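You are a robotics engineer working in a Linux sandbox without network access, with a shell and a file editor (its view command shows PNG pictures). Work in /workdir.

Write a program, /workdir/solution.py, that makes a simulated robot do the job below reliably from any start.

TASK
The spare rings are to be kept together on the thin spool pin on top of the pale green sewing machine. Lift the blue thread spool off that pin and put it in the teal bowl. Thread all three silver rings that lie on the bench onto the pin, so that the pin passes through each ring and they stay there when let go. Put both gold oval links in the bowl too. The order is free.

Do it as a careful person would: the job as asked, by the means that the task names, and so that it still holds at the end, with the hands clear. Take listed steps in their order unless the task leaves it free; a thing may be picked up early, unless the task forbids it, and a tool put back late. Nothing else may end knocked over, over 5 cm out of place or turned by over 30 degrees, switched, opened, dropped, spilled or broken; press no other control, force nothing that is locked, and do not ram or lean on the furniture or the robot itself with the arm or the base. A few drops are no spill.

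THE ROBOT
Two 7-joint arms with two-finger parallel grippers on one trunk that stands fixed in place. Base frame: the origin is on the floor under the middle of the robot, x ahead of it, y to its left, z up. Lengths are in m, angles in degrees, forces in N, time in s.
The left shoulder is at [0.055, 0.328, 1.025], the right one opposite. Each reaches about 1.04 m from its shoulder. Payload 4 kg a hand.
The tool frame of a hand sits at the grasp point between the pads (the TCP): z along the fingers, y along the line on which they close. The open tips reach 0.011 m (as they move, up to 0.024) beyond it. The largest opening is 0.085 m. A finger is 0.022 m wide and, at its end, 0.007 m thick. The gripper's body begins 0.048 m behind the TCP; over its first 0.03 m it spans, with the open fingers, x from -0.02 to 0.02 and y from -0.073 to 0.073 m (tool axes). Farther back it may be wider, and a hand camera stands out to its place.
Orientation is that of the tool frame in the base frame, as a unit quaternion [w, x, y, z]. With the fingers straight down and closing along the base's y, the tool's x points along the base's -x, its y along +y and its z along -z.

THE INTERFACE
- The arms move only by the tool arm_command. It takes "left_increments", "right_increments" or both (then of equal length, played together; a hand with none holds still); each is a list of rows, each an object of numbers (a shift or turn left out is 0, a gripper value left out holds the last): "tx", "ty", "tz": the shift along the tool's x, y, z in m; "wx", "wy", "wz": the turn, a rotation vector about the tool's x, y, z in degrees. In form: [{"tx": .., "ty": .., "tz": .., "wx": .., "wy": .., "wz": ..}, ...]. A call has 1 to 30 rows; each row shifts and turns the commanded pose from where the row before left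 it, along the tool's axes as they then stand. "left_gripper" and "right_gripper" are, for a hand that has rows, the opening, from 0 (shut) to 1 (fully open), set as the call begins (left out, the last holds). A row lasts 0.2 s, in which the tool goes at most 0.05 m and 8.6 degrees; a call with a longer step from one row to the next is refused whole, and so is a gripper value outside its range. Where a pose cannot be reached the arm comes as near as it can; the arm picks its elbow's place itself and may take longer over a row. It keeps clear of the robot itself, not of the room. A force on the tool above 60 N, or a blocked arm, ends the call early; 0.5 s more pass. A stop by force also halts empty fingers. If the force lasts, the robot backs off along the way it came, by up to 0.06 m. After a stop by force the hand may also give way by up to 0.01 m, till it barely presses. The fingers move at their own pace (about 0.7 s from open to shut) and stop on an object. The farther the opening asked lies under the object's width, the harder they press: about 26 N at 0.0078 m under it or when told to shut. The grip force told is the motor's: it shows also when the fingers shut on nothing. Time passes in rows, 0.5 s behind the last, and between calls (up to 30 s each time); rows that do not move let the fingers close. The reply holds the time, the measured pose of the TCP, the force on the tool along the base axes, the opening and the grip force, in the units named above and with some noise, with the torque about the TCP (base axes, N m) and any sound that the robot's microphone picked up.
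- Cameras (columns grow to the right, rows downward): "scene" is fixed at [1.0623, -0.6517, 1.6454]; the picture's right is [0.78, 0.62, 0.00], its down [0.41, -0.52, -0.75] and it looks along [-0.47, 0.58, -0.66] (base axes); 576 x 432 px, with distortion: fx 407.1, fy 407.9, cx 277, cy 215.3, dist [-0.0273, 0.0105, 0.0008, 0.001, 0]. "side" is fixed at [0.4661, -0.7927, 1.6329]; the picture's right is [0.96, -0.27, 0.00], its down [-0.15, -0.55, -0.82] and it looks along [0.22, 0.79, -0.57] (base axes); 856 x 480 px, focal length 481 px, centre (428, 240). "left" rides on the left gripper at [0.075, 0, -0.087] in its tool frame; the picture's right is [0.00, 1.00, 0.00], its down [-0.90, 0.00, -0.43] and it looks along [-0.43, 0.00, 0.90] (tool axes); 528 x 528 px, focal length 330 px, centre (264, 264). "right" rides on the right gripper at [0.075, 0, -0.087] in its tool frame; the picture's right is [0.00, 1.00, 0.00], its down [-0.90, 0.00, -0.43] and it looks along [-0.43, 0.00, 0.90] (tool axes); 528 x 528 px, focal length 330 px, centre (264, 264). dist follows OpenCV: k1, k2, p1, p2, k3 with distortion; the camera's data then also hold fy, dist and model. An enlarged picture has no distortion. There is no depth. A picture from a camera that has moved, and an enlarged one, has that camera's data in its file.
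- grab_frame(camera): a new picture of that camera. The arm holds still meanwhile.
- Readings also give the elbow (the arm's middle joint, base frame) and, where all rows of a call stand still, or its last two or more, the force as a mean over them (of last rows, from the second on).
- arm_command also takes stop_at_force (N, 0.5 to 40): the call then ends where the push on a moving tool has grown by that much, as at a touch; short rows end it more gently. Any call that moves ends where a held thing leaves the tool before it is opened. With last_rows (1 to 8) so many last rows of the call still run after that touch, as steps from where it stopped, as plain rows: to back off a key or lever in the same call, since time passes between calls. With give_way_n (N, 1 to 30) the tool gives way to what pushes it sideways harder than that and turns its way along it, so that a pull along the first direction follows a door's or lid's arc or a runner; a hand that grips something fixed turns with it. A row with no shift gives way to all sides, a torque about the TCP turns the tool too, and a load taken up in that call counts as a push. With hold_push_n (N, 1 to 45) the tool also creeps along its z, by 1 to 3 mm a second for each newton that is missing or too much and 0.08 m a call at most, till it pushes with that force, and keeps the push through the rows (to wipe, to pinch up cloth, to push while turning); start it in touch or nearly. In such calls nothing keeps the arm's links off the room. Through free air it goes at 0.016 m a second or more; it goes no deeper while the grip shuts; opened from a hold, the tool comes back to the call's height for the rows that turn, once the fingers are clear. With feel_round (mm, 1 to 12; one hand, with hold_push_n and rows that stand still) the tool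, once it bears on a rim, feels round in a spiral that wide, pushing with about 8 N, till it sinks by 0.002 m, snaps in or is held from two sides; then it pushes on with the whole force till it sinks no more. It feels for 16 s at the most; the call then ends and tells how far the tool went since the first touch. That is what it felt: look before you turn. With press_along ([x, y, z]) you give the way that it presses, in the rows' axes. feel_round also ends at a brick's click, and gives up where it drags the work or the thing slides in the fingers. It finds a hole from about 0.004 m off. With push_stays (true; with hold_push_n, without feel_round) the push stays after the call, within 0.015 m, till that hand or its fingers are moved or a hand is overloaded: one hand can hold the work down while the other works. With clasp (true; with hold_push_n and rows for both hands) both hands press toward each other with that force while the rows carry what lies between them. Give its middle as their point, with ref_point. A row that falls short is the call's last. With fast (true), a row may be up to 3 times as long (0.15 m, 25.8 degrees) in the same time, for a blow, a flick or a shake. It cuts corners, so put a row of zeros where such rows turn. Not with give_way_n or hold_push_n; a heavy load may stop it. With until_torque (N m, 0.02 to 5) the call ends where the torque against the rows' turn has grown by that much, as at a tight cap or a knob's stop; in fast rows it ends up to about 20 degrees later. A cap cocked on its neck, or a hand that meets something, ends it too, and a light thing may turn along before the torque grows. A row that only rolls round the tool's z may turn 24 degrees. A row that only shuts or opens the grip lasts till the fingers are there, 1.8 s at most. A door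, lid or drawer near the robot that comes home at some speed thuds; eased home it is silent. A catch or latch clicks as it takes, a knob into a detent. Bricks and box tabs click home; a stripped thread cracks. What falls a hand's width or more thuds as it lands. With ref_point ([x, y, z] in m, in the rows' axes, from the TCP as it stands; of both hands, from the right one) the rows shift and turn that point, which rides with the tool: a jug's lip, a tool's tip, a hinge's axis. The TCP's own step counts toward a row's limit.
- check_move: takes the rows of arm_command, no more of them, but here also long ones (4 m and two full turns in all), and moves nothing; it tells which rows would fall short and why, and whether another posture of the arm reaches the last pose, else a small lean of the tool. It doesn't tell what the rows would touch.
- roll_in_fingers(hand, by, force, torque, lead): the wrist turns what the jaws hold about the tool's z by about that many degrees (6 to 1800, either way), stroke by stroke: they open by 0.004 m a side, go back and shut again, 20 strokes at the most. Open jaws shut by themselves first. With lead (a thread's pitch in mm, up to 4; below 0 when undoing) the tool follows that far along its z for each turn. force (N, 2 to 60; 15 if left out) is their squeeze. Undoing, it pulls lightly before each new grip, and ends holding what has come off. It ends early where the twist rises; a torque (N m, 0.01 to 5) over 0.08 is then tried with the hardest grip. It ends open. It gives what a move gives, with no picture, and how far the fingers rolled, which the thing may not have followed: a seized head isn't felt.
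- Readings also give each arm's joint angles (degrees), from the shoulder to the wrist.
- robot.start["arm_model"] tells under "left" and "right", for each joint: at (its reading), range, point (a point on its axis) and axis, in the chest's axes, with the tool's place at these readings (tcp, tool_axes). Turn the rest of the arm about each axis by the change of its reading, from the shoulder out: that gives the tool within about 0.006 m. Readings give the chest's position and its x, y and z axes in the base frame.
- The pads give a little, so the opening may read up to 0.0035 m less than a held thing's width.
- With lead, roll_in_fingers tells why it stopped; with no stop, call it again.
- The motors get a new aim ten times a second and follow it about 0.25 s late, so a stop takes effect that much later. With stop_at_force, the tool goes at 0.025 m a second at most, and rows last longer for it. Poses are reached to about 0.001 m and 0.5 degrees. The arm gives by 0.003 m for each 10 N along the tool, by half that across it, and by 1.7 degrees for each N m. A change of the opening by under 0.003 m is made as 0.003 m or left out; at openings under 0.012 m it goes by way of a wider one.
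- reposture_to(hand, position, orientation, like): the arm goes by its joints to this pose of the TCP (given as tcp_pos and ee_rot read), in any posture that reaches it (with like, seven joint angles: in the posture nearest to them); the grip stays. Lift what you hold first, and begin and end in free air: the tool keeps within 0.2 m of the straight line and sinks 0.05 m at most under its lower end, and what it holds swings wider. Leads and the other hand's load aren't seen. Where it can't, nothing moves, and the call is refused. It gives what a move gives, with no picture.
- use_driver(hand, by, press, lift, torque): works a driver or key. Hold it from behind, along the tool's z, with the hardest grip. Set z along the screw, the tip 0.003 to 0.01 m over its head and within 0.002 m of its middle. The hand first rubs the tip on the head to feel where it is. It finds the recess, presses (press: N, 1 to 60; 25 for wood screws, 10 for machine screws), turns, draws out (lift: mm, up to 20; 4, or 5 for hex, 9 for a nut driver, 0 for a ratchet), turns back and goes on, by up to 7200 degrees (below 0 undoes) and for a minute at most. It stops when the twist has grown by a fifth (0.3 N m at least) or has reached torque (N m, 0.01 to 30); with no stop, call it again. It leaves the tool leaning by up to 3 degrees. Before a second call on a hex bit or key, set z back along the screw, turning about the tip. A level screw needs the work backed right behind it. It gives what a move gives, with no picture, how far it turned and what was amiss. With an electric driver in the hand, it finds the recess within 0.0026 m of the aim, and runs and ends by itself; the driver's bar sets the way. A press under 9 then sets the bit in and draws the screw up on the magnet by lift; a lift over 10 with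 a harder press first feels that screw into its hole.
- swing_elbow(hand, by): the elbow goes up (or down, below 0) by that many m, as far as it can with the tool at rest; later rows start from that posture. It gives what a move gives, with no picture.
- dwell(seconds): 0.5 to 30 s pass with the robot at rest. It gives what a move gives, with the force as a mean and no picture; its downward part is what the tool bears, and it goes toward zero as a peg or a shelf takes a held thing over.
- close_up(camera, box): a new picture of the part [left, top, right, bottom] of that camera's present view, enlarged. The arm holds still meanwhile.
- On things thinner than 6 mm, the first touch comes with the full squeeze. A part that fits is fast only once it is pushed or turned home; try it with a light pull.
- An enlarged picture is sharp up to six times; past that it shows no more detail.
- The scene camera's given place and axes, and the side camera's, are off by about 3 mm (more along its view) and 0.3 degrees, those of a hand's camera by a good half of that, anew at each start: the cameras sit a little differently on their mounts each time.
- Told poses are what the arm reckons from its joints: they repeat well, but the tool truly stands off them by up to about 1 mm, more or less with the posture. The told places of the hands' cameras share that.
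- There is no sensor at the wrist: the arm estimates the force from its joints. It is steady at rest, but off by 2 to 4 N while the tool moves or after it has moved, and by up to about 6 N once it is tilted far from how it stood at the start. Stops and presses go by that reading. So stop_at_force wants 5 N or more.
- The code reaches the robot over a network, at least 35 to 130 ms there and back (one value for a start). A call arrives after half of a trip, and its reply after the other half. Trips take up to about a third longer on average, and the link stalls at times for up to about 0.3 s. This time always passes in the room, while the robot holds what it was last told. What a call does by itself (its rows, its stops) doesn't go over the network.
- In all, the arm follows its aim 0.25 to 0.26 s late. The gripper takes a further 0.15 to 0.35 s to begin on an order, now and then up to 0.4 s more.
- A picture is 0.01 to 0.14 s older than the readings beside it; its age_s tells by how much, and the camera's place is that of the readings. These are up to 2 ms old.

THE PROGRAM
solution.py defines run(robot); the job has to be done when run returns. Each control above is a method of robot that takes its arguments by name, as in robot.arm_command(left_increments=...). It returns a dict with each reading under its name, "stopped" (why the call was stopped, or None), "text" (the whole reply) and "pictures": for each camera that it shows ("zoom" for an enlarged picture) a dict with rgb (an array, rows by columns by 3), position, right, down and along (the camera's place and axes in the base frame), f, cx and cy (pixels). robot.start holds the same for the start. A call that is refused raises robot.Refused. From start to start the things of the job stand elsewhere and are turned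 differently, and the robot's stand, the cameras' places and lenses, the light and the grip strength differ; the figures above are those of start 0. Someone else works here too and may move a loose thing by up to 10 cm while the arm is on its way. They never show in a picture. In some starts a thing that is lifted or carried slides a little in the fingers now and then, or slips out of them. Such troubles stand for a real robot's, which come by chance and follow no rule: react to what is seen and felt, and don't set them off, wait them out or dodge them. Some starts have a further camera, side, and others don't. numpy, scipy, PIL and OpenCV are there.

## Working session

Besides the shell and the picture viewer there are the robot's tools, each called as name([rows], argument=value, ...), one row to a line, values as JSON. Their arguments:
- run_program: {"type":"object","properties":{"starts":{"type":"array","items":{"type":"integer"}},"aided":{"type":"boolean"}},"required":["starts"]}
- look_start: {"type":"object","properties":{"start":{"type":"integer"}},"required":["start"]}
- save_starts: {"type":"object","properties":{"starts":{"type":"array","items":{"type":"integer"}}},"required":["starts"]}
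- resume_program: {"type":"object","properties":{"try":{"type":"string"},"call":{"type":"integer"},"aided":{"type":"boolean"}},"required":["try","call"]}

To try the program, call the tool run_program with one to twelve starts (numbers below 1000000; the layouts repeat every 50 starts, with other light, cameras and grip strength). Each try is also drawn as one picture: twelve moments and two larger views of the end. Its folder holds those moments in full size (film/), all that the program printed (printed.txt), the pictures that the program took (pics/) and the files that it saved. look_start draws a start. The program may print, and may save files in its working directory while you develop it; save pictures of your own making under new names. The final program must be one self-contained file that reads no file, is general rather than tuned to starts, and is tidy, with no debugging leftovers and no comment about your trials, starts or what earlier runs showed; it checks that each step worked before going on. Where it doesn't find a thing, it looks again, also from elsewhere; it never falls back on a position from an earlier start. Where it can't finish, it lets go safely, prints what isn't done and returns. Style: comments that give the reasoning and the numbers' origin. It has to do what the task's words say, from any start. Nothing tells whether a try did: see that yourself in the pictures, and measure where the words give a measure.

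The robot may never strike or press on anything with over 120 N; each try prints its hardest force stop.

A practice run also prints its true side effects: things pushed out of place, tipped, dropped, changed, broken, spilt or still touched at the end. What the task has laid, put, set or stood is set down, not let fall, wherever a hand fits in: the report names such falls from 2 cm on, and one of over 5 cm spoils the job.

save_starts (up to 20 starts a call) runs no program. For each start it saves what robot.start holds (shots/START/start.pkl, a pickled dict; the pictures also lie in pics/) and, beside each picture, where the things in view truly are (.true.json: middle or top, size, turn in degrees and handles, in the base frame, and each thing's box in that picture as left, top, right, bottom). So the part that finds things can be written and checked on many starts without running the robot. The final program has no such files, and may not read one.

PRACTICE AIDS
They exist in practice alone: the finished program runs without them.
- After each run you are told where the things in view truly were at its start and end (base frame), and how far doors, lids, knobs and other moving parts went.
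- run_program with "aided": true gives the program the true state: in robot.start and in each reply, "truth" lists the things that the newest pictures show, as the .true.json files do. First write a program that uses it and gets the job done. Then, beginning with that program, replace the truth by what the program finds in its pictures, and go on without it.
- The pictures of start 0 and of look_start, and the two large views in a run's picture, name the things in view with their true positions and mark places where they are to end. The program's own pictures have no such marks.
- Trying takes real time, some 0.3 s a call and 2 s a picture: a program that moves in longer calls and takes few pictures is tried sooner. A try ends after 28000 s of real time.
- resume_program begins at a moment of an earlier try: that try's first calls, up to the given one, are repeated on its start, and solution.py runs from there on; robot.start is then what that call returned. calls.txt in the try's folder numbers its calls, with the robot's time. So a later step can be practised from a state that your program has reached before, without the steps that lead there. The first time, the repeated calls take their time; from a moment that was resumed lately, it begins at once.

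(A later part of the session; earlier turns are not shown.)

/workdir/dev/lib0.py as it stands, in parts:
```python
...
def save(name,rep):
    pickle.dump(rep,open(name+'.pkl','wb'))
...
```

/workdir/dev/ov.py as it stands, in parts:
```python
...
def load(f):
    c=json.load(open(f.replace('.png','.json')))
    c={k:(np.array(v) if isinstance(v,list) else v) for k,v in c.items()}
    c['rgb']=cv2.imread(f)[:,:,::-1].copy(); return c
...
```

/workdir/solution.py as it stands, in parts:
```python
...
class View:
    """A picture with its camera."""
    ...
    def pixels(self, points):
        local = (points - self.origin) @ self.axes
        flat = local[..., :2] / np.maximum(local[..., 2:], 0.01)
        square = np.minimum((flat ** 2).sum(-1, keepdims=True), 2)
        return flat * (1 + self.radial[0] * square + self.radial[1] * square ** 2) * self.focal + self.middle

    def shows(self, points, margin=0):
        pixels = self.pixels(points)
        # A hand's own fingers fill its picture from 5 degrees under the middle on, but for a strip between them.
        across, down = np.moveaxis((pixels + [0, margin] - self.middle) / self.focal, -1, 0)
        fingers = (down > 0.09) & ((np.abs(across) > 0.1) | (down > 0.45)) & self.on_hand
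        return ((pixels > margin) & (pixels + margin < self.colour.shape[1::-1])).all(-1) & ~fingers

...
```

View /workdir/runs/061_start778/film.png

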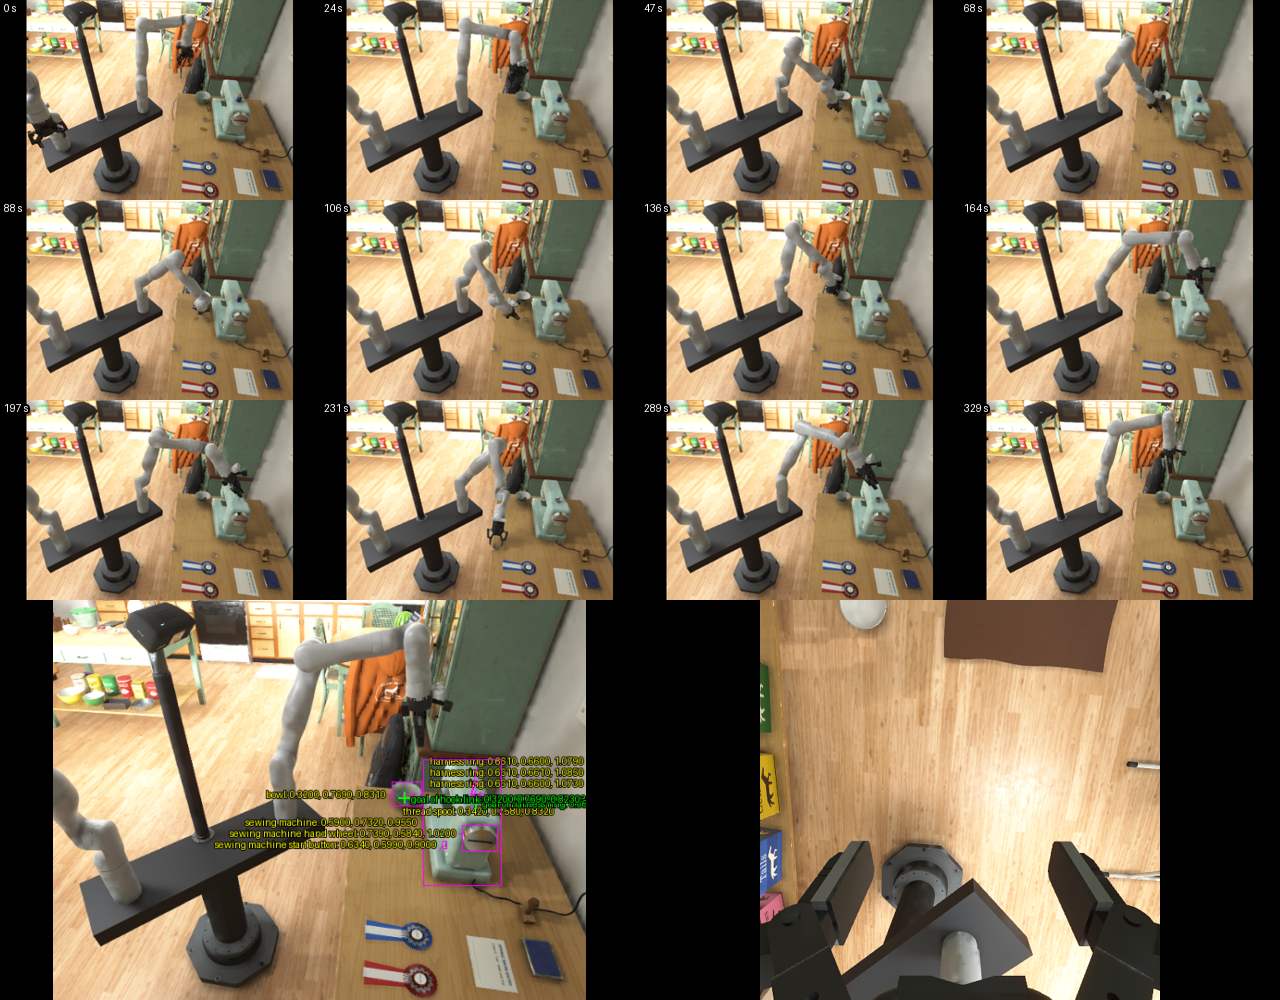

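run_program(starts=[738,739,740,741,742,743,744,745,746,747,748,773])

```text
start 738: the program ran to its end; ended at 283 s after 125 calls; force stops 0; side effects: none; picture: runs/062_start738/film.png
truly, at the start (base frame, m): thread spool middle [0.935, 0.0, 1.092], turned -90.0 degrees; bowl middle [0.729, 0.299, 0.831], turned -170.0 degrees; harness ring middle [0.591, -0.071, 0.803], turned 104.0 degrees; spool pin top [0.935, 0.0, 1.07], turned -90.0 degrees; harness ring middle [0.858, -0.185, 0.803], turned -159.0 degrees; harness ring middle [0.702, -0.14, 0.803], turned 106.0 degrees; hook link middle [0.732, 0.05, 0.802], turned -45.0 degrees; hook link middle [0.655, 0.126, 0.802], turned -25.0 degrees
truly, at the end (base frame, m): thread spool middle [0.734, 0.305, 0.828], turned -47.0 degrees; bowl middle [0.729, 0.299, 0.831], turned -170.0 degrees; harness ring middle [0.934, -0.002, 1.073], turned 119.0 degrees; spool pin top [0.935, 0.0, 1.07], turned -90.0 degrees; harness ring middle [0.93, -0.002, 1.085], turned -77.0 degrees; harness ring middle [0.93, 0.002, 1.079], turned 112.0 degrees; hook link middle [0.728, 0.297, 0.806], turned 57.0 degrees; hook link middle [0.727, 0.297, 0.811], turned 57.0 degrees
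truly, parts that move: sewing machine hand wheel turns from 0 (shut) to 360 (open) degrees: -0 at the start, -0 to -0 on the way, -0 at the end; ribbon drawer slides from 0 (shut) to 340 (open) mm: 0 at the start, 0 to 0 on the way, 0 at the end; presser foot lifter slides from 0 (shut) to 30 (open) mm: 0.3 at the start, 0.3 to 0.3 on the way, 0.3 at the end; sewing machine start button slides from 0 (shut) to 3 (open) mm: -0 at the start, -0 to -0 on the way, -0 at the end; bells drawer slides from 0 (shut) to 120 (open) mm: 0 at the start, 0 to 0 on the way, 0 at the end
ring: it slipped out of the fingers
ring: it slipped out of the fingers
Done: spool and links in the bowl, rings on the pin.

start 739: the program ran to its end; ended at 279 s after 112 calls; force stops 0; side effects: none; picture: runs/062_start739/film.png
truly, at the start (base frame, m): thread spool middle [0.885, -0.05, 1.092], turned -90.0 degrees; bowl middle [0.674, 0.277, 0.831], turned 122.0 degrees; harness ring middle [0.742, -0.124, 0.803], turned 165.0 degrees; spool pin top [0.885, -0.05, 1.07], turned -90.0 degrees; harness ring middle [0.565, -0.038, 0.803], turned 151.0 degrees; harness ring middle [0.673, -0.211, 0.803], turned -67.0 degrees; hook link middle [0.541, -0.102, 0.802], turned 157.0 degrees; hook link middle [0.725, 0.057, 0.802], turned 57.0 degrees
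truly, at the end (base frame, m): thread spool middle [0.677, 0.282, 0.828], turned -34.0 degrees; bowl middle [0.674, 0.277, 0.831], turned 122.0 degrees; harness ring middle [0.883, -0.051, 1.079], turned 168.0 degrees; spool pin top [0.885, -0.05, 1.07], turned -90.0 degrees; harness ring middle [0.883, -0.052, 1.073], turned 161.0 degrees; harness ring middle [0.884, -0.051, 1.085], turned -68.0 degrees; hook link middle [0.673, 0.275, 0.806], turned -124.0 degrees; hook link middle [0.674, 0.277, 0.811], turned 60.0 degrees
truly, parts that move: sewing machine start button slides from 0 (shut) to 3 (open) mm: -0 at the start, -0 to -0 on the way, -0 at the end; sewing machine hand wheel turns from 0 (shut) to 360 (open) degrees: -0 at the start, -0 to -0 on the way, -0 at the end; ribbon drawer slides from 0 (shut) to 340 (open) mm: 0 at the start, 0 to 0 on the way, 0 at the end; presser foot lifter slides from 0 (shut) to 30 (open) mm: 0.3 at the start, 0.3 to 0.3 on the way, 0.3 at the end; bells drawer slides from 0 (shut) to 120 (open) mm: 0 at the start, 0 to 0 on the way, 0 at the end
Done: spool and links in the bowl, rings on the pin.

start 740: the program ran to its end; ended at 257 s after 105 calls; force stops 0; side effects: none; picture: runs/062_start740/film.png
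truly, at the start (base frame, m): thread spool middle [0.935, -0.05, 1.092], turned -90.0 degrees; bowl middle [0.737, 0.255, 0.831], turned -174.0 degrees; harness ring middle [0.62, -0.005, 0.803], turned -98.0 degrees; spool pin top [0.935, -0.05, 1.07], turned -90.0 degrees; harness ring middle [0.585, -0.112, 0.803], turned -90.0 degrees; harness ring middle [0.791, -0.086, 0.803], turned 96.0 degrees; hook link middle [0.78, 0.042, 0.802], turned 20.0 degrees; hook link middle [0.781, 0.134, 0.802], turned -139.0 degrees
truly, at the end (base frame, m): thread spool middle [0.745, 0.261, 0.828], turned -50.0 degrees; bowl middle [0.737, 0.255, 0.831], turned -174.0 degrees; harness ring middle [0.933, -0.049, 1.085], turned -100.0 degrees; spool pin top [0.935, -0.05, 1.07], turned -90.0 degrees; harness ring middle [0.935, -0.049, 1.079], turned -62.0 degrees; harness ring middle [0.933, -0.05, 1.073], turned 94.0 degrees; hook link middle [0.736, 0.252, 0.806], turned 53.0 degrees; hook link middle [0.737, 0.253, 0.811], turned -144.0 degrees
truly, parts that move: sewing machine start button slides from 0 (shut) to 3 (open) mm: -0 at the start, -0 to -0 on the way, -0 at the end; sewing machine hand wheel turns from 0 (shut) to 360 (open) degrees: -0 at the start, -0 to -0 on the way, -0 at the end; ribbon drawer slides from 0 (shut) to 340 (open) mm: 0 at the start, 0 to 0 on the way, 0 at the end; presser foot lifter slides from 0 (shut) to 30 (open) mm: 0.3 at the start, 0.3 to 0.3 on the way, 0.3 at the end
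Done: spool and links in the bowl, rings on the pin.

start 741: the program ran to its end; ended at 293 s after 115 calls; force stops 0; side effects: none; picture: runs/062_start741/film.png
truly, at the start (base frame, m): thread spool middle [0.885, 0.0, 1.092], turned -90.0 degrees; bowl middle [0.552, 0.351, 0.831], turned 82.0 degrees; harness ring middle [0.661, 0.032, 0.803], turned 147.0 degrees; spool pin top [0.885, 0.0, 1.07], turned -90.0 degrees; harness ring middle [0.552, -0.019, 0.803], turned -119.0 degrees; harness ring middle [0.663, -0.183, 0.803], turned 144.0 degrees; hook link middle [0.766, -0.123, 0.802], turned -99.0 degrees; hook link middle [0.531, 0.17, 0.802], turned -8.0 degrees
truly, at the end (base frame, m): thread spool middle [0.551, 0.357, 0.828], turned 2.0 degrees; bowl middle [0.552, 0.351, 0.831], turned 82.0 degrees; harness ring middle [0.883, -0.001, 1.079], turned 138.0 degrees; spool pin top [0.885, 0.0, 1.07], turned -90.0 degrees; harness ring middle [0.885, 0.001, 1.085], turned -89.0 degrees; harness ring middle [0.886, -0.003, 1.073], turned 165.0 degrees; hook link middle [0.553, 0.356, 0.806], turned -101.0 degrees; hook link middle [0.554, 0.345, 0.811], turned 77.0 degrees
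truly, parts that move: sewing machine start button slides from 0 (shut) to 3 (open) mm: -0 at the start, -0 to -0 on the way, -0 at the end; presser foot lifter slides from 0 (shut) to 30 (open) mm: 0.3 at the start, 0.3 to 0.3 on the way, 0.3 at the end; sewing machine hand wheel turns from 0 (shut) to 360 (open) degrees: -0 at the start, -0 to -0 on the way, -0 at the end; ribbon drawer slides from 0 (shut) to 340 (open) mm: 0 at the start, 0 to 0 on the way, 0 at the end; bells drawer slides from 0 (shut) to 120 (open) mm: 0 at the start, 0 to 0 on the way, 0 at the end
Done: spool and links in the bowl, rings on the pin.

start 742: the program ran to its end; ended at 236 s after 103 calls; force stops 0; side effects: none; picture: runs/062_start742/film.png
truly, at the start (base frame, m): thread spool middle [0.885, -0.1, 1.092], turned -90.0 degrees; bowl middle [0.677, 0.197, 0.831], turned 127.0 degrees; harness ring middle [0.555, -0.284, 0.803], turned -136.0 degrees; spool pin top [0.885, -0.1, 1.07], turned -90.0 degrees; harness ring middle [0.703, -0.25, 0.803], turned 144.0 degrees; harness ring middle [0.787, -0.299, 0.803], turned -3.0 degrees; hook link middle [0.628, 0.016, 0.802], turned -176.0 degrees; hook link middle [0.636, -0.192, 0.802], turned 52.0 degrees
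truly, at the end (base frame, m): thread spool middle [0.686, 0.185, 0.824], turned -47.0 degrees; bowl middle [0.677, 0.197, 0.831], turned 127.0 degrees; harness ring middle [0.883, -0.103, 1.085], turned -168.0 degrees; spool pin top [0.885, -0.1, 1.07], turned -90.0 degrees; harness ring middle [0.884, -0.1, 1.073], turned 152.0 degrees; harness ring middle [0.884, -0.101, 1.079], turned 10.0 degrees; hook link middle [0.67, 0.205, 0.809], turned -127.0 degrees; hook link middle [0.682, 0.2, 0.806], turned 57.0 degrees
truly, parts that move: sewing machine start button slides from 0 (shut) to 3 (open) mm: -0 at the start, -0 to -0 on the way, -0 at the end; sewing machine hand wheel turns from 0 (shut) to 360 (open) degrees: -0 at the start, -0 to -0 on the way, -0 at the end; ribbon drawer slides from 0 (shut) to 340 (open) mm: 0 at the start, 0 to 0 on the way, 0 at the end; presser foot lifter slides from 0 (shut) to 30 (open) mm: 0.3 at the start, 0.3 to 0.3 on the way, 0.3 at the end; bells drawer slides from 0 (shut) to 120 (open) mm: 0 at the start, 0 to 0 on the way, 0 at the end
Done: spool and links in the bowl, rings on the pin.

start 743: the program ran to its end; ended at 309 s after 121 calls; force stops 0; side effects: harness ring was let fall 3 cm into its place; picture: runs/062_start743/film.png
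truly, at the start (base frame, m): thread spool middle [0.885, -0.05, 1.092], turned -90.0 degrees; bowl middle [0.597, 0.228, 0.831], turned -84.0 degrees; harness ring middle [0.755, 0.043, 0.803], turned -11.0 degrees; spool pin top [0.885, -0.05, 1.07], turned -90.0 degrees; harness ring middle [0.925, -0.283, 0.803], turned 100.0 degrees; harness ring middle [0.799, -0.29, 0.803], turned -5.0 degrees; hook link middle [0.687, -0.165, 0.802], turned -176.0 degrees; hook link middle [0.528, 0.097, 0.802], turned 69.0 degrees
truly, at the end (base frame, m): thread spool middle [0.596, 0.236, 0.828], turned 3.0 degrees; bowl middle [0.597, 0.228, 0.831], turned -84.0 degrees; harness ring middle [0.883, -0.05, 1.073], turned -24.0 degrees; spool pin top [0.885, -0.05, 1.07], turned -90.0 degrees; harness ring middle [0.88, -0.052, 1.079], turned 114.0 degrees; harness ring middle [0.89, -0.041, 1.082], turned -53.0 degrees; hook link middle [0.596, 0.226, 0.811], turned -87.0 degrees; hook link middle [0.596, 0.231, 0.806], turned 91.0 degrees
truly, parts that move: ribbon drawer slides from 0 (shut) to 340 (open) mm: 0 at the start, 0 to 0 on the way, 0 at the end; sewing machine hand wheel turns from 0 (shut) to 360 (open) degrees: -0 at the start, -0 to -0 on the way, -0 at the end; presser foot lifter slides from 0 (shut) to 30 (open) mm: 0.3 at the start, 0.3 to 0.3 on the way, 0.3 at the end; sewing machine start button slides from 0 (shut) to 3 (open) mm: -0 at the start, -0 to -0 on the way, -0 at the end; bells drawer slides from 0 (shut) to 120 (open) mm: 0 at the start, 0 to 0 on the way, 0 at the end
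ring: it slipped out of the fingers
ring: it fell without a thud and shows nowhere else, so it is taken to be round the pin
Done: spool and links in the bowl, rings on the pin.

start 744: the program ran to its end; ended at 399 s after 150 calls; force stops 0; side effects: none; picture: runs/062_start744/film.png
truly, at the start (base frame, m): thread spool middle [0.885, -0.05, 1.092], turned -90.0 degrees; bowl middle [0.606, 0.13, 0.831], turned -32.0 degrees; harness ring middle [0.741, -0.042, 0.803], turned 163.0 degrees; spool pin top [0.885, -0.05, 1.07], turned -90.0 degrees; harness ring middle [0.906, -0.285, 0.803], turned 81.0 degrees; harness ring middle [0.53, -0.349, 0.803], turned 153.0 degrees; hook link middle [0.63, 0.004, 0.802], turned 153.0 degrees; hook link middle [0.743, 0.164, 0.802], turned -51.0 degrees
truly, at the end (base frame, m): thread spool middle [0.607, 0.138, 0.828], turned -21.0 degrees; bowl middle [0.606, 0.13, 0.831], turned -32.0 degrees; harness ring middle [0.882, -0.051, 1.073], turned 159.0 degrees; spool pin top [0.885, -0.05, 1.07], turned -90.0 degrees; harness ring middle [0.884, -0.05, 1.079], turned 96.0 degrees; harness ring middle [0.885, -0.049, 1.085], turned -141.0 degrees; hook link middle [0.604, 0.128, 0.806], turned -94.0 degrees; hook link middle [0.605, 0.13, 0.811], turned 97.0 degrees
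truly, parts that move: sewing machine start button slides from 0 (shut) to 3 (open) mm: -0 at the start, -0 to -0 on the way, -0 at the end; sewing machine hand wheel turns from 0 (shut) to 360 (open) degrees: -0 at the start, -0 to -0 on the way, -0 at the end; ribbon drawer slides from 0 (shut) to 340 (open) mm: 0 at the start, 0 to 0 on the way, 0 at the end; presser foot lifter slides from 0 (shut) to 30 (open) mm: 0.3 at the start, 0.3 to 0.3 on the way, 0.3 at the end; hutch lamp switch turns from 0 (shut) to 50 (open) degrees: 50 at the start, 50 to 50 on the way, 50 at the end; bells drawer slides from 0 (shut) to 120 (open) mm: 0 at the start, 0 to 0 on the way, 0 at the end; felt drawer slides from 0 (shut) to 340 (open) mm: 0 at the start, 0 to 0 on the way, 0 at the end
link: it slipped out of the fingers
Done: spool and links in the bowl, rings on the pin.

start 745: the program ran to its end; ended at 344 s after 140 calls; force stops 0; side effects: none; picture: runs/062_start745/film.png
truly, at the start (base frame, m): thread spool middle [0.885, 0.0, 1.092], turned -90.0 degrees; bowl middle [0.678, 0.258, 0.831], turned -106.0 degrees; harness ring middle [0.79, -0.174, 0.803], turned 156.0 degrees; spool pin top [0.885, 0.0, 1.07], turned -90.0 degrees; harness ring middle [0.838, -0.289, 0.803], turned -31.0 degrees; harness ring middle [0.564, -0.02, 0.803], turned -147.0 degrees; hook link middle [0.595, -0.142, 0.802], turned 98.0 degrees; hook link middle [0.63, 0.078, 0.802], turned 56.0 degrees
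truly, at the end (base frame, m): thread spool middle [0.681, 0.259, 0.828], turned -36.0 degrees; bowl middle [0.678, 0.258, 0.831], turned -106.0 degrees; harness ring middle [0.882, -0.002, 1.079], turned 166.0 degrees; spool pin top [0.885, 0.0, 1.07], turned -90.0 degrees; harness ring middle [0.881, -0.001, 1.073], turned -13.0 degrees; harness ring middle [0.884, -0.002, 1.085], turned 72.0 degrees; hook link middle [0.674, 0.256, 0.806], turned -128.0 degrees; hook link middle [0.681, 0.262, 0.811], turned 58.0 degrees
truly, parts that move: sewing machine start button slides from 0 (shut) to 3 (open) mm: -0 at the start, -0 to -0 on the way, -0 at the end; presser foot lifter slides from 0 (shut) to 30 (open) mm: 0.3 at the start, 0.3 to 0.3 on the way, 0.3 at the end; sewing machine hand wheel turns from 0 (shut) to 360 (open) degrees: -0 at the start, -0 to -0 on the way, -0 at the end; ribbon drawer slides from 0 (shut) to 340 (open) mm: 0 at the start, 0 to 0 on the way, 0 at the end; bells drawer slides from 0 (shut) to 120 (open) mm: 0 at the start, 0 to 0 on the way, 0 at the end
link: it slipped out of the fingers
ring: it is not where it was seen
ring: it slipped out of the fingers
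Done: spool and links in the bowl, rings on the pin.

start 746: the program ran to its end; ended at 353 s after 129 calls; force stops 0; side effects: none; picture: runs/062_start746/film.png
truly, at the start (base frame, m): thread spool middle [0.885, -0.05, 1.092], turned -90.0 degrees; bowl middle [0.571, 0.265, 0.831], turned 163.0 degrees; harness ring middle [0.697, -0.227, 0.803], turned -134.0 degrees; spool pin top [0.885, -0.05, 1.07], turned -90.0 degrees; harness ring middle [0.537, -0.345, 0.803], turned 90.0 degrees; harness ring middle [0.672, -0.1, 0.803], turned 49.0 degrees; hook link middle [0.749, 0.067, 0.802], turned -171.0 degrees; hook link middle [0.542, -0.104, 0.802], turned 115.0 degrees
truly, at the end (base frame, m): thread spool middle [0.571, 0.257, 0.835], turned -28.0 degrees; bowl middle [0.571, 0.265, 0.831], turned 163.0 degrees; harness ring middle [0.885, -0.049, 1.085], turned -122.0 degrees; spool pin top [0.885, -0.05, 1.07], turned -90.0 degrees; harness ring middle [0.884, -0.049, 1.079], turned -180.0 degrees; harness ring middle [0.882, -0.05, 1.073], turned 48.0 degrees; hook link middle [0.57, 0.268, 0.811], turned -83.0 degrees; hook link middle [0.57, 0.261, 0.806], turned -113.0 degrees
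truly, parts that move: sewing machine start button slides from 0 (shut) to 3 (open) mm: -0 at the start, -0 to -0 on the way, -0 at the end; ribbon drawer slides from 0 (shut) to 340 (open) mm: 0 at the start, 0 to 0 on the way, 0 at the end; presser foot lifter slides from 0 (shut) to 30 (open) mm: 0.3 at the start, 0.3 to 0.3 on the way, 0.3 at the end; sewing machine hand wheel turns from 0 (shut) to 360 (open) degrees: -0 at the start, -0 to -0 on the way, -0 at the end; bells drawer slides from 0 (shut) to 120 (open) mm: 0 at the start, 0 to 0 on the way, 0 at the end; snaps drawer slides from 0 (shut) to 120 (open) mm: 0 at the start, 0 to 0 on the way, 0 at the end; felt drawer slides from 0 (shut) to 340 (open) mm: 0 at the start, 0 to 0 on the way, 0 at the end
ring: it slipped out of the fingers
Done: spool and links in the bowl, rings on the pin.

start 747: the program ran to its end; ended at 372 s after 141 calls; force stops 0; side effects: none; picture: runs/062_start747/film.png
truly, at the start (base frame, m): thread spool middle [0.885, -0.05, 1.092], turned -90.0 degrees; bowl middle [0.573, 0.294, 0.831], turned -57.0 degrees; harness ring middle [0.533, -0.244, 0.803], turned 72.0 degrees; spool pin top [0.885, -0.05, 1.07], turned -90.0 degrees; harness ring middle [0.622, -0.187, 0.803], turned 134.0 degrees; harness ring middle [0.751, -0.036, 0.803], turned 171.0 degrees; hook link middle [0.689, 0.058, 0.802], turned 85.0 degrees; hook link middle [0.728, 0.199, 0.802], turned 43.0 degrees
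truly, at the end (base frame, m): thread spool middle [0.559, 0.298, 0.823], turned -13.0 degrees; bowl middle [0.573, 0.294, 0.831], turned -57.0 degrees; harness ring middle [0.886, -0.051, 1.085], turned 122.0 degrees; spool pin top [0.885, -0.05, 1.07], turned -90.0 degrees; harness ring middle [0.883, -0.054, 1.079], turned 101.0 degrees; harness ring middle [0.883, -0.054, 1.073], turned 166.0 degrees; hook link middle [0.575, 0.297, 0.806], turned 81.0 degrees; hook link middle [0.582, 0.295, 0.81], turned 77.0 degrees
truly, parts that move: sewing machine start button slides from 0 (shut) to 3 (open) mm: -0 at the start, -0 to -0 on the way, -0 at the end; sewing machine hand wheel turns from 0 (shut) to 360 (open) degrees: -0 at the start, -0 to -0 on the way, -0 at the end; ribbon drawer slides from 0 (shut) to 340 (open) mm: 0 at the start, 0 to 0 on the way, 0 at the end; presser foot lifter slides from 0 (shut) to 30 (open) mm: 0.3 at the start, 0.3 to 0.3 on the way, 0.3 at the end; bells drawer slides from 0 (shut) to 120 (open) mm: 0 at the start, 0 to 0 on the way, 0 at the end
ring: it slipped out of the fingers
Done: spool and links in the bowl, rings on the pin.

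start 748: the program ran to its end; ended at 395 s after 159 calls; force stops 0; side effects: none; picture: runs/062_start748/film.png
truly, at the start (base frame, m): thread spool middle [0.885, -0.05, 1.092], turned -90.0 degrees; bowl middle [0.608, 0.177, 0.831], turned -161.0 degrees; harness ring middle [0.846, -0.232, 0.803], turned -95.0 degrees; spool pin top [0.885, -0.05, 1.07], turned -90.0 degrees; harness ring middle [0.582, -0.032, 0.803], turned 126.0 degrees; harness ring middle [0.551, 0.064, 0.803], turned -7.0 degrees; hook link middle [0.674, -0.069, 0.802], turned -99.0 degrees; hook link middle [0.725, 0.135, 0.802], turned 68.0 degrees
truly, at the end (base frame, m): thread spool middle [0.607, 0.188, 0.828], turned -4.0 degrees; bowl middle [0.608, 0.177, 0.831], turned -161.0 degrees; harness ring middle [0.885, -0.051, 1.079], turned -146.0 degrees; spool pin top [0.885, -0.05, 1.07], turned -90.0 degrees; harness ring middle [0.884, -0.051, 1.085], turned 81.0 degrees; harness ring middle [0.882, -0.049, 1.073], turned -74.0 degrees; hook link middle [0.608, 0.175, 0.806], turned -92.0 degrees; hook link middle [0.607, 0.176, 0.811], turned 81.0 degrees
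truly, parts that move: sewing machine start button slides from 0 (shut) to 3 (open) mm: -0 at the start, -0 to -0 on the way, -0 at the end; ribbon drawer slides from 0 (shut) to 340 (open) mm: 0 at the start, 0 to 0 on the way, 0 at the end; presser foot lifter slides from 0 (shut) to 30 (open) mm: 0.3 at the start, 0.3 to 0.3 on the way, 0.3 at the end; sewing machine hand wheel turns from 0 (shut) to 360 (open) degrees: -0 at the start, -0 to -0 on the way, -0 at the end; bells drawer slides from 0 (shut) to 120 (open) mm: 0 at the start, 0 to 0 on the way, 0 at the end; snaps drawer slides from 0 (shut) to 120 (open) mm: 0 at the start, 0 to 0 on the way, 0 at the end
ring: it slipped out of the fingers
ring: it slipped out of the fingers
ring: it slipped out of the fingers
Done: spool and links in the bowl, rings on the pin.

start 773: the program ran to its end; ended at 448 s after 168 calls; force stops 0; side effects: none; picture: runs/062_start773/film.png
truly, at the start (base frame, m): thread spool middle [0.696, 0.555, 1.092], turned -45.0 degrees; bowl middle [0.358, 0.581, 0.831], turned -134.0 degrees; harness ring middle [0.518, 0.545, 0.803], turned 60.0 degrees; spool pin top [0.696, 0.555, 1.07], turned -45.0 degrees; harness ring middle [0.757, 0.378, 0.803], turned -16.0 degrees; harness ring middle [0.641, 0.209, 0.803], turned -28.0 degrees; hook link middle [0.644, 0.438, 0.802], turned 148.0 degrees; hook link middle [0.47, 0.327, 0.802], turned 148.0 degrees; sewing machine start button middle [0.67, 0.493, 0.9], slid to -0.0 (shut 0.0, open 0.003); sewing machine middle [0.626, 0.626, 0.955], turned -45.0 degrees; sewing machine hand wheel middle [0.774, 0.478, 1.02], turned to -0.0 degrees (shut 0.0, open 360.0)
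truly, at the end (base frame, m): thread spool middle [0.358, 0.567, 0.835], turned 41.0 degrees; bowl middle [0.358, 0.581, 0.831], turned -134.0 degrees; harness ring middle [0.694, 0.555, 1.073], turned 13.0 degrees; spool pin top [0.696, 0.555, 1.07], turned -45.0 degrees; harness ring middle [0.692, 0.553, 1.079], turned -44.0 degrees; harness ring middle [0.695, 0.556, 1.085], turned 150.0 degrees; hook link middle [0.358, 0.578, 0.806], turned -80.0 degrees; hook link middle [0.359, 0.579, 0.811], turned -70.0 degrees; presser foot lifter middle [0.516, 0.745, 0.922], slid to 0.0003 (shut 0.0, open 0.03); sewing machine middle [0.626, 0.626, 0.955], turned -45.0 degrees; sewing machine start button middle [0.67, 0.493, 0.9], slid to -0.0 (shut 0.0, open 0.003); sewing machine hand wheel middle [0.774, 0.478, 1.02], turned to -0.0 degrees (shut 0.0, open 360.0)
truly, parts that move: sewing machine start button slides from 0 (shut) to 3 (open) mm: -0 at the start, -0 to -0 on the way, -0 at the end; sewing machine hand wheel turns from 0 (shut) to 360 (open) degrees: -0 at the start, -0 to -0 on the way, -0 at the end; presser foot lifter slides from 0 (shut) to 30 (open) mm: 0.3 at the start, 0.3 to 0.3 on the way, 0.3 at the end; ribbon drawer slides from 0 (shut) to 340 (open) mm: 0 at the start, 0 to 0 on the way, 0 at the end; bells drawer slides from 0 (shut) to 120 (open) mm: 0 at the start, 0 to 0 on the way, 0 at the end; snaps drawer slides from 0 (shut) to 120 (open) mm: 0 at the start, 0 to 0 on the way, 0 at the end
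link: it slipped out of the fingers
ring: it slipped out of the fingers
ring: it slipped out of the fingers
ring: it is not where it was seen
Done: spool and links in the bowl, rings on the pin.
```

```bash
cd /workdir && cmp solution.py dev/final_v6.py && cmp solution.py runs/062_start743/solution.py && echo "final = tested build"; cat runs/06[12]_*/printed.txt | sort | uniq -c | sort -rn; echo "tries with a slip: $(grep -l 'slipped' runs/06[12]_*/printed.txt | wc -l)"; echo "slips: $(cat runs/06[12]_*/printed.txt | grep -c slipped)"; grep -n -i "open(\|truth\|import os\|pickle\|json\|start [0-9]\|trial\|debug" solution.py; python3 - <<'E'
import sys, json, glob, os, numpy as np
sys.path.insert(0,'/workdir')
from PIL import Image
import solution as S
p=np.array([0.885,-0.05,1.085]); out=[]
for f in sorted(glob.glob('/workdir/runs/062_start743/pics/*.png')):
    if not('left' in f or 'right' in f): continue
    d=json.load(open(f[:-4]+'.json')); d['rgb']=np.array(Image.open(f).convert('RGB')); v=S.View(d,True)
    if v.origin[2]>1.12 and np.linalg.norm(v.origin-p)<0.45 and v.shows(p[None],30).all():
        x,y=v.pixels(p).astype(int); out.append(Image.fromarray(d['rgb']).crop((x-55,y-55,x+55,y+55)).resize((330,330),Image.LANCZOS)); print(os.path.basename(f),end=' ')
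out=out[-4:]; W=Image.new('RGB',(330*len(out),330))
for i,im in enumerate(out): W.paste(im,(330*i,0))
W.save('/tmp/m.png')
E
```

```text
final = tested build
     24 Done: spool and links in the bowl, rings on the pin.
     17 ring: it slipped out of the fingers
      7 link: it slipped out of the fingers
      5 link: it is not where it was seen
      2 ring: it is not where it was seen
      1 ring: it slipped out of the fingers just over its place
      1 ring: it fell without a thud and shows nowhere else, so it is taken to be round the pin
      1 link: it slipped out of the fingers just over its place
tries with a slip: 15
slips: 26
810:def way_into_open(site, arm, thing, pose):
847:        drag.draw = way_into_open(site, drag.arm, thing, drag.pose)
015_right.png 066_right.png 068_right.png 098_right.png 112_right.png 125_right.png 127_right.png 129_right.png 132_right.png 134_right.png 
```

View /tmp/m.png

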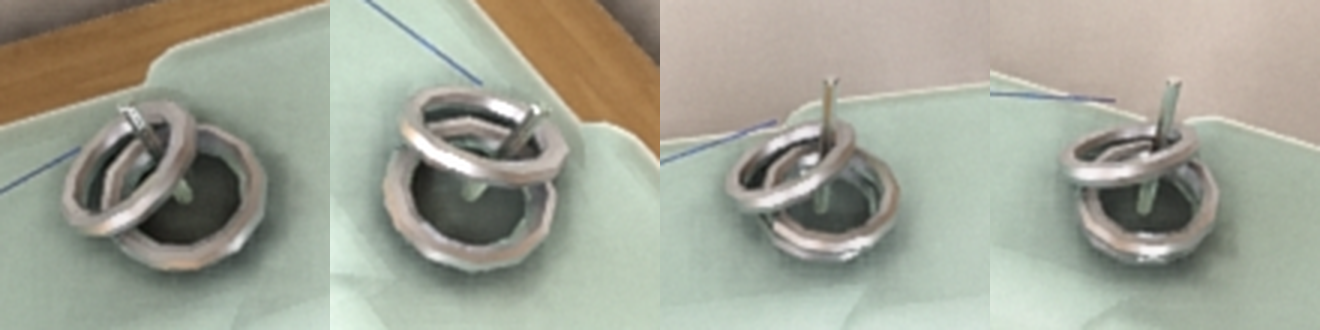

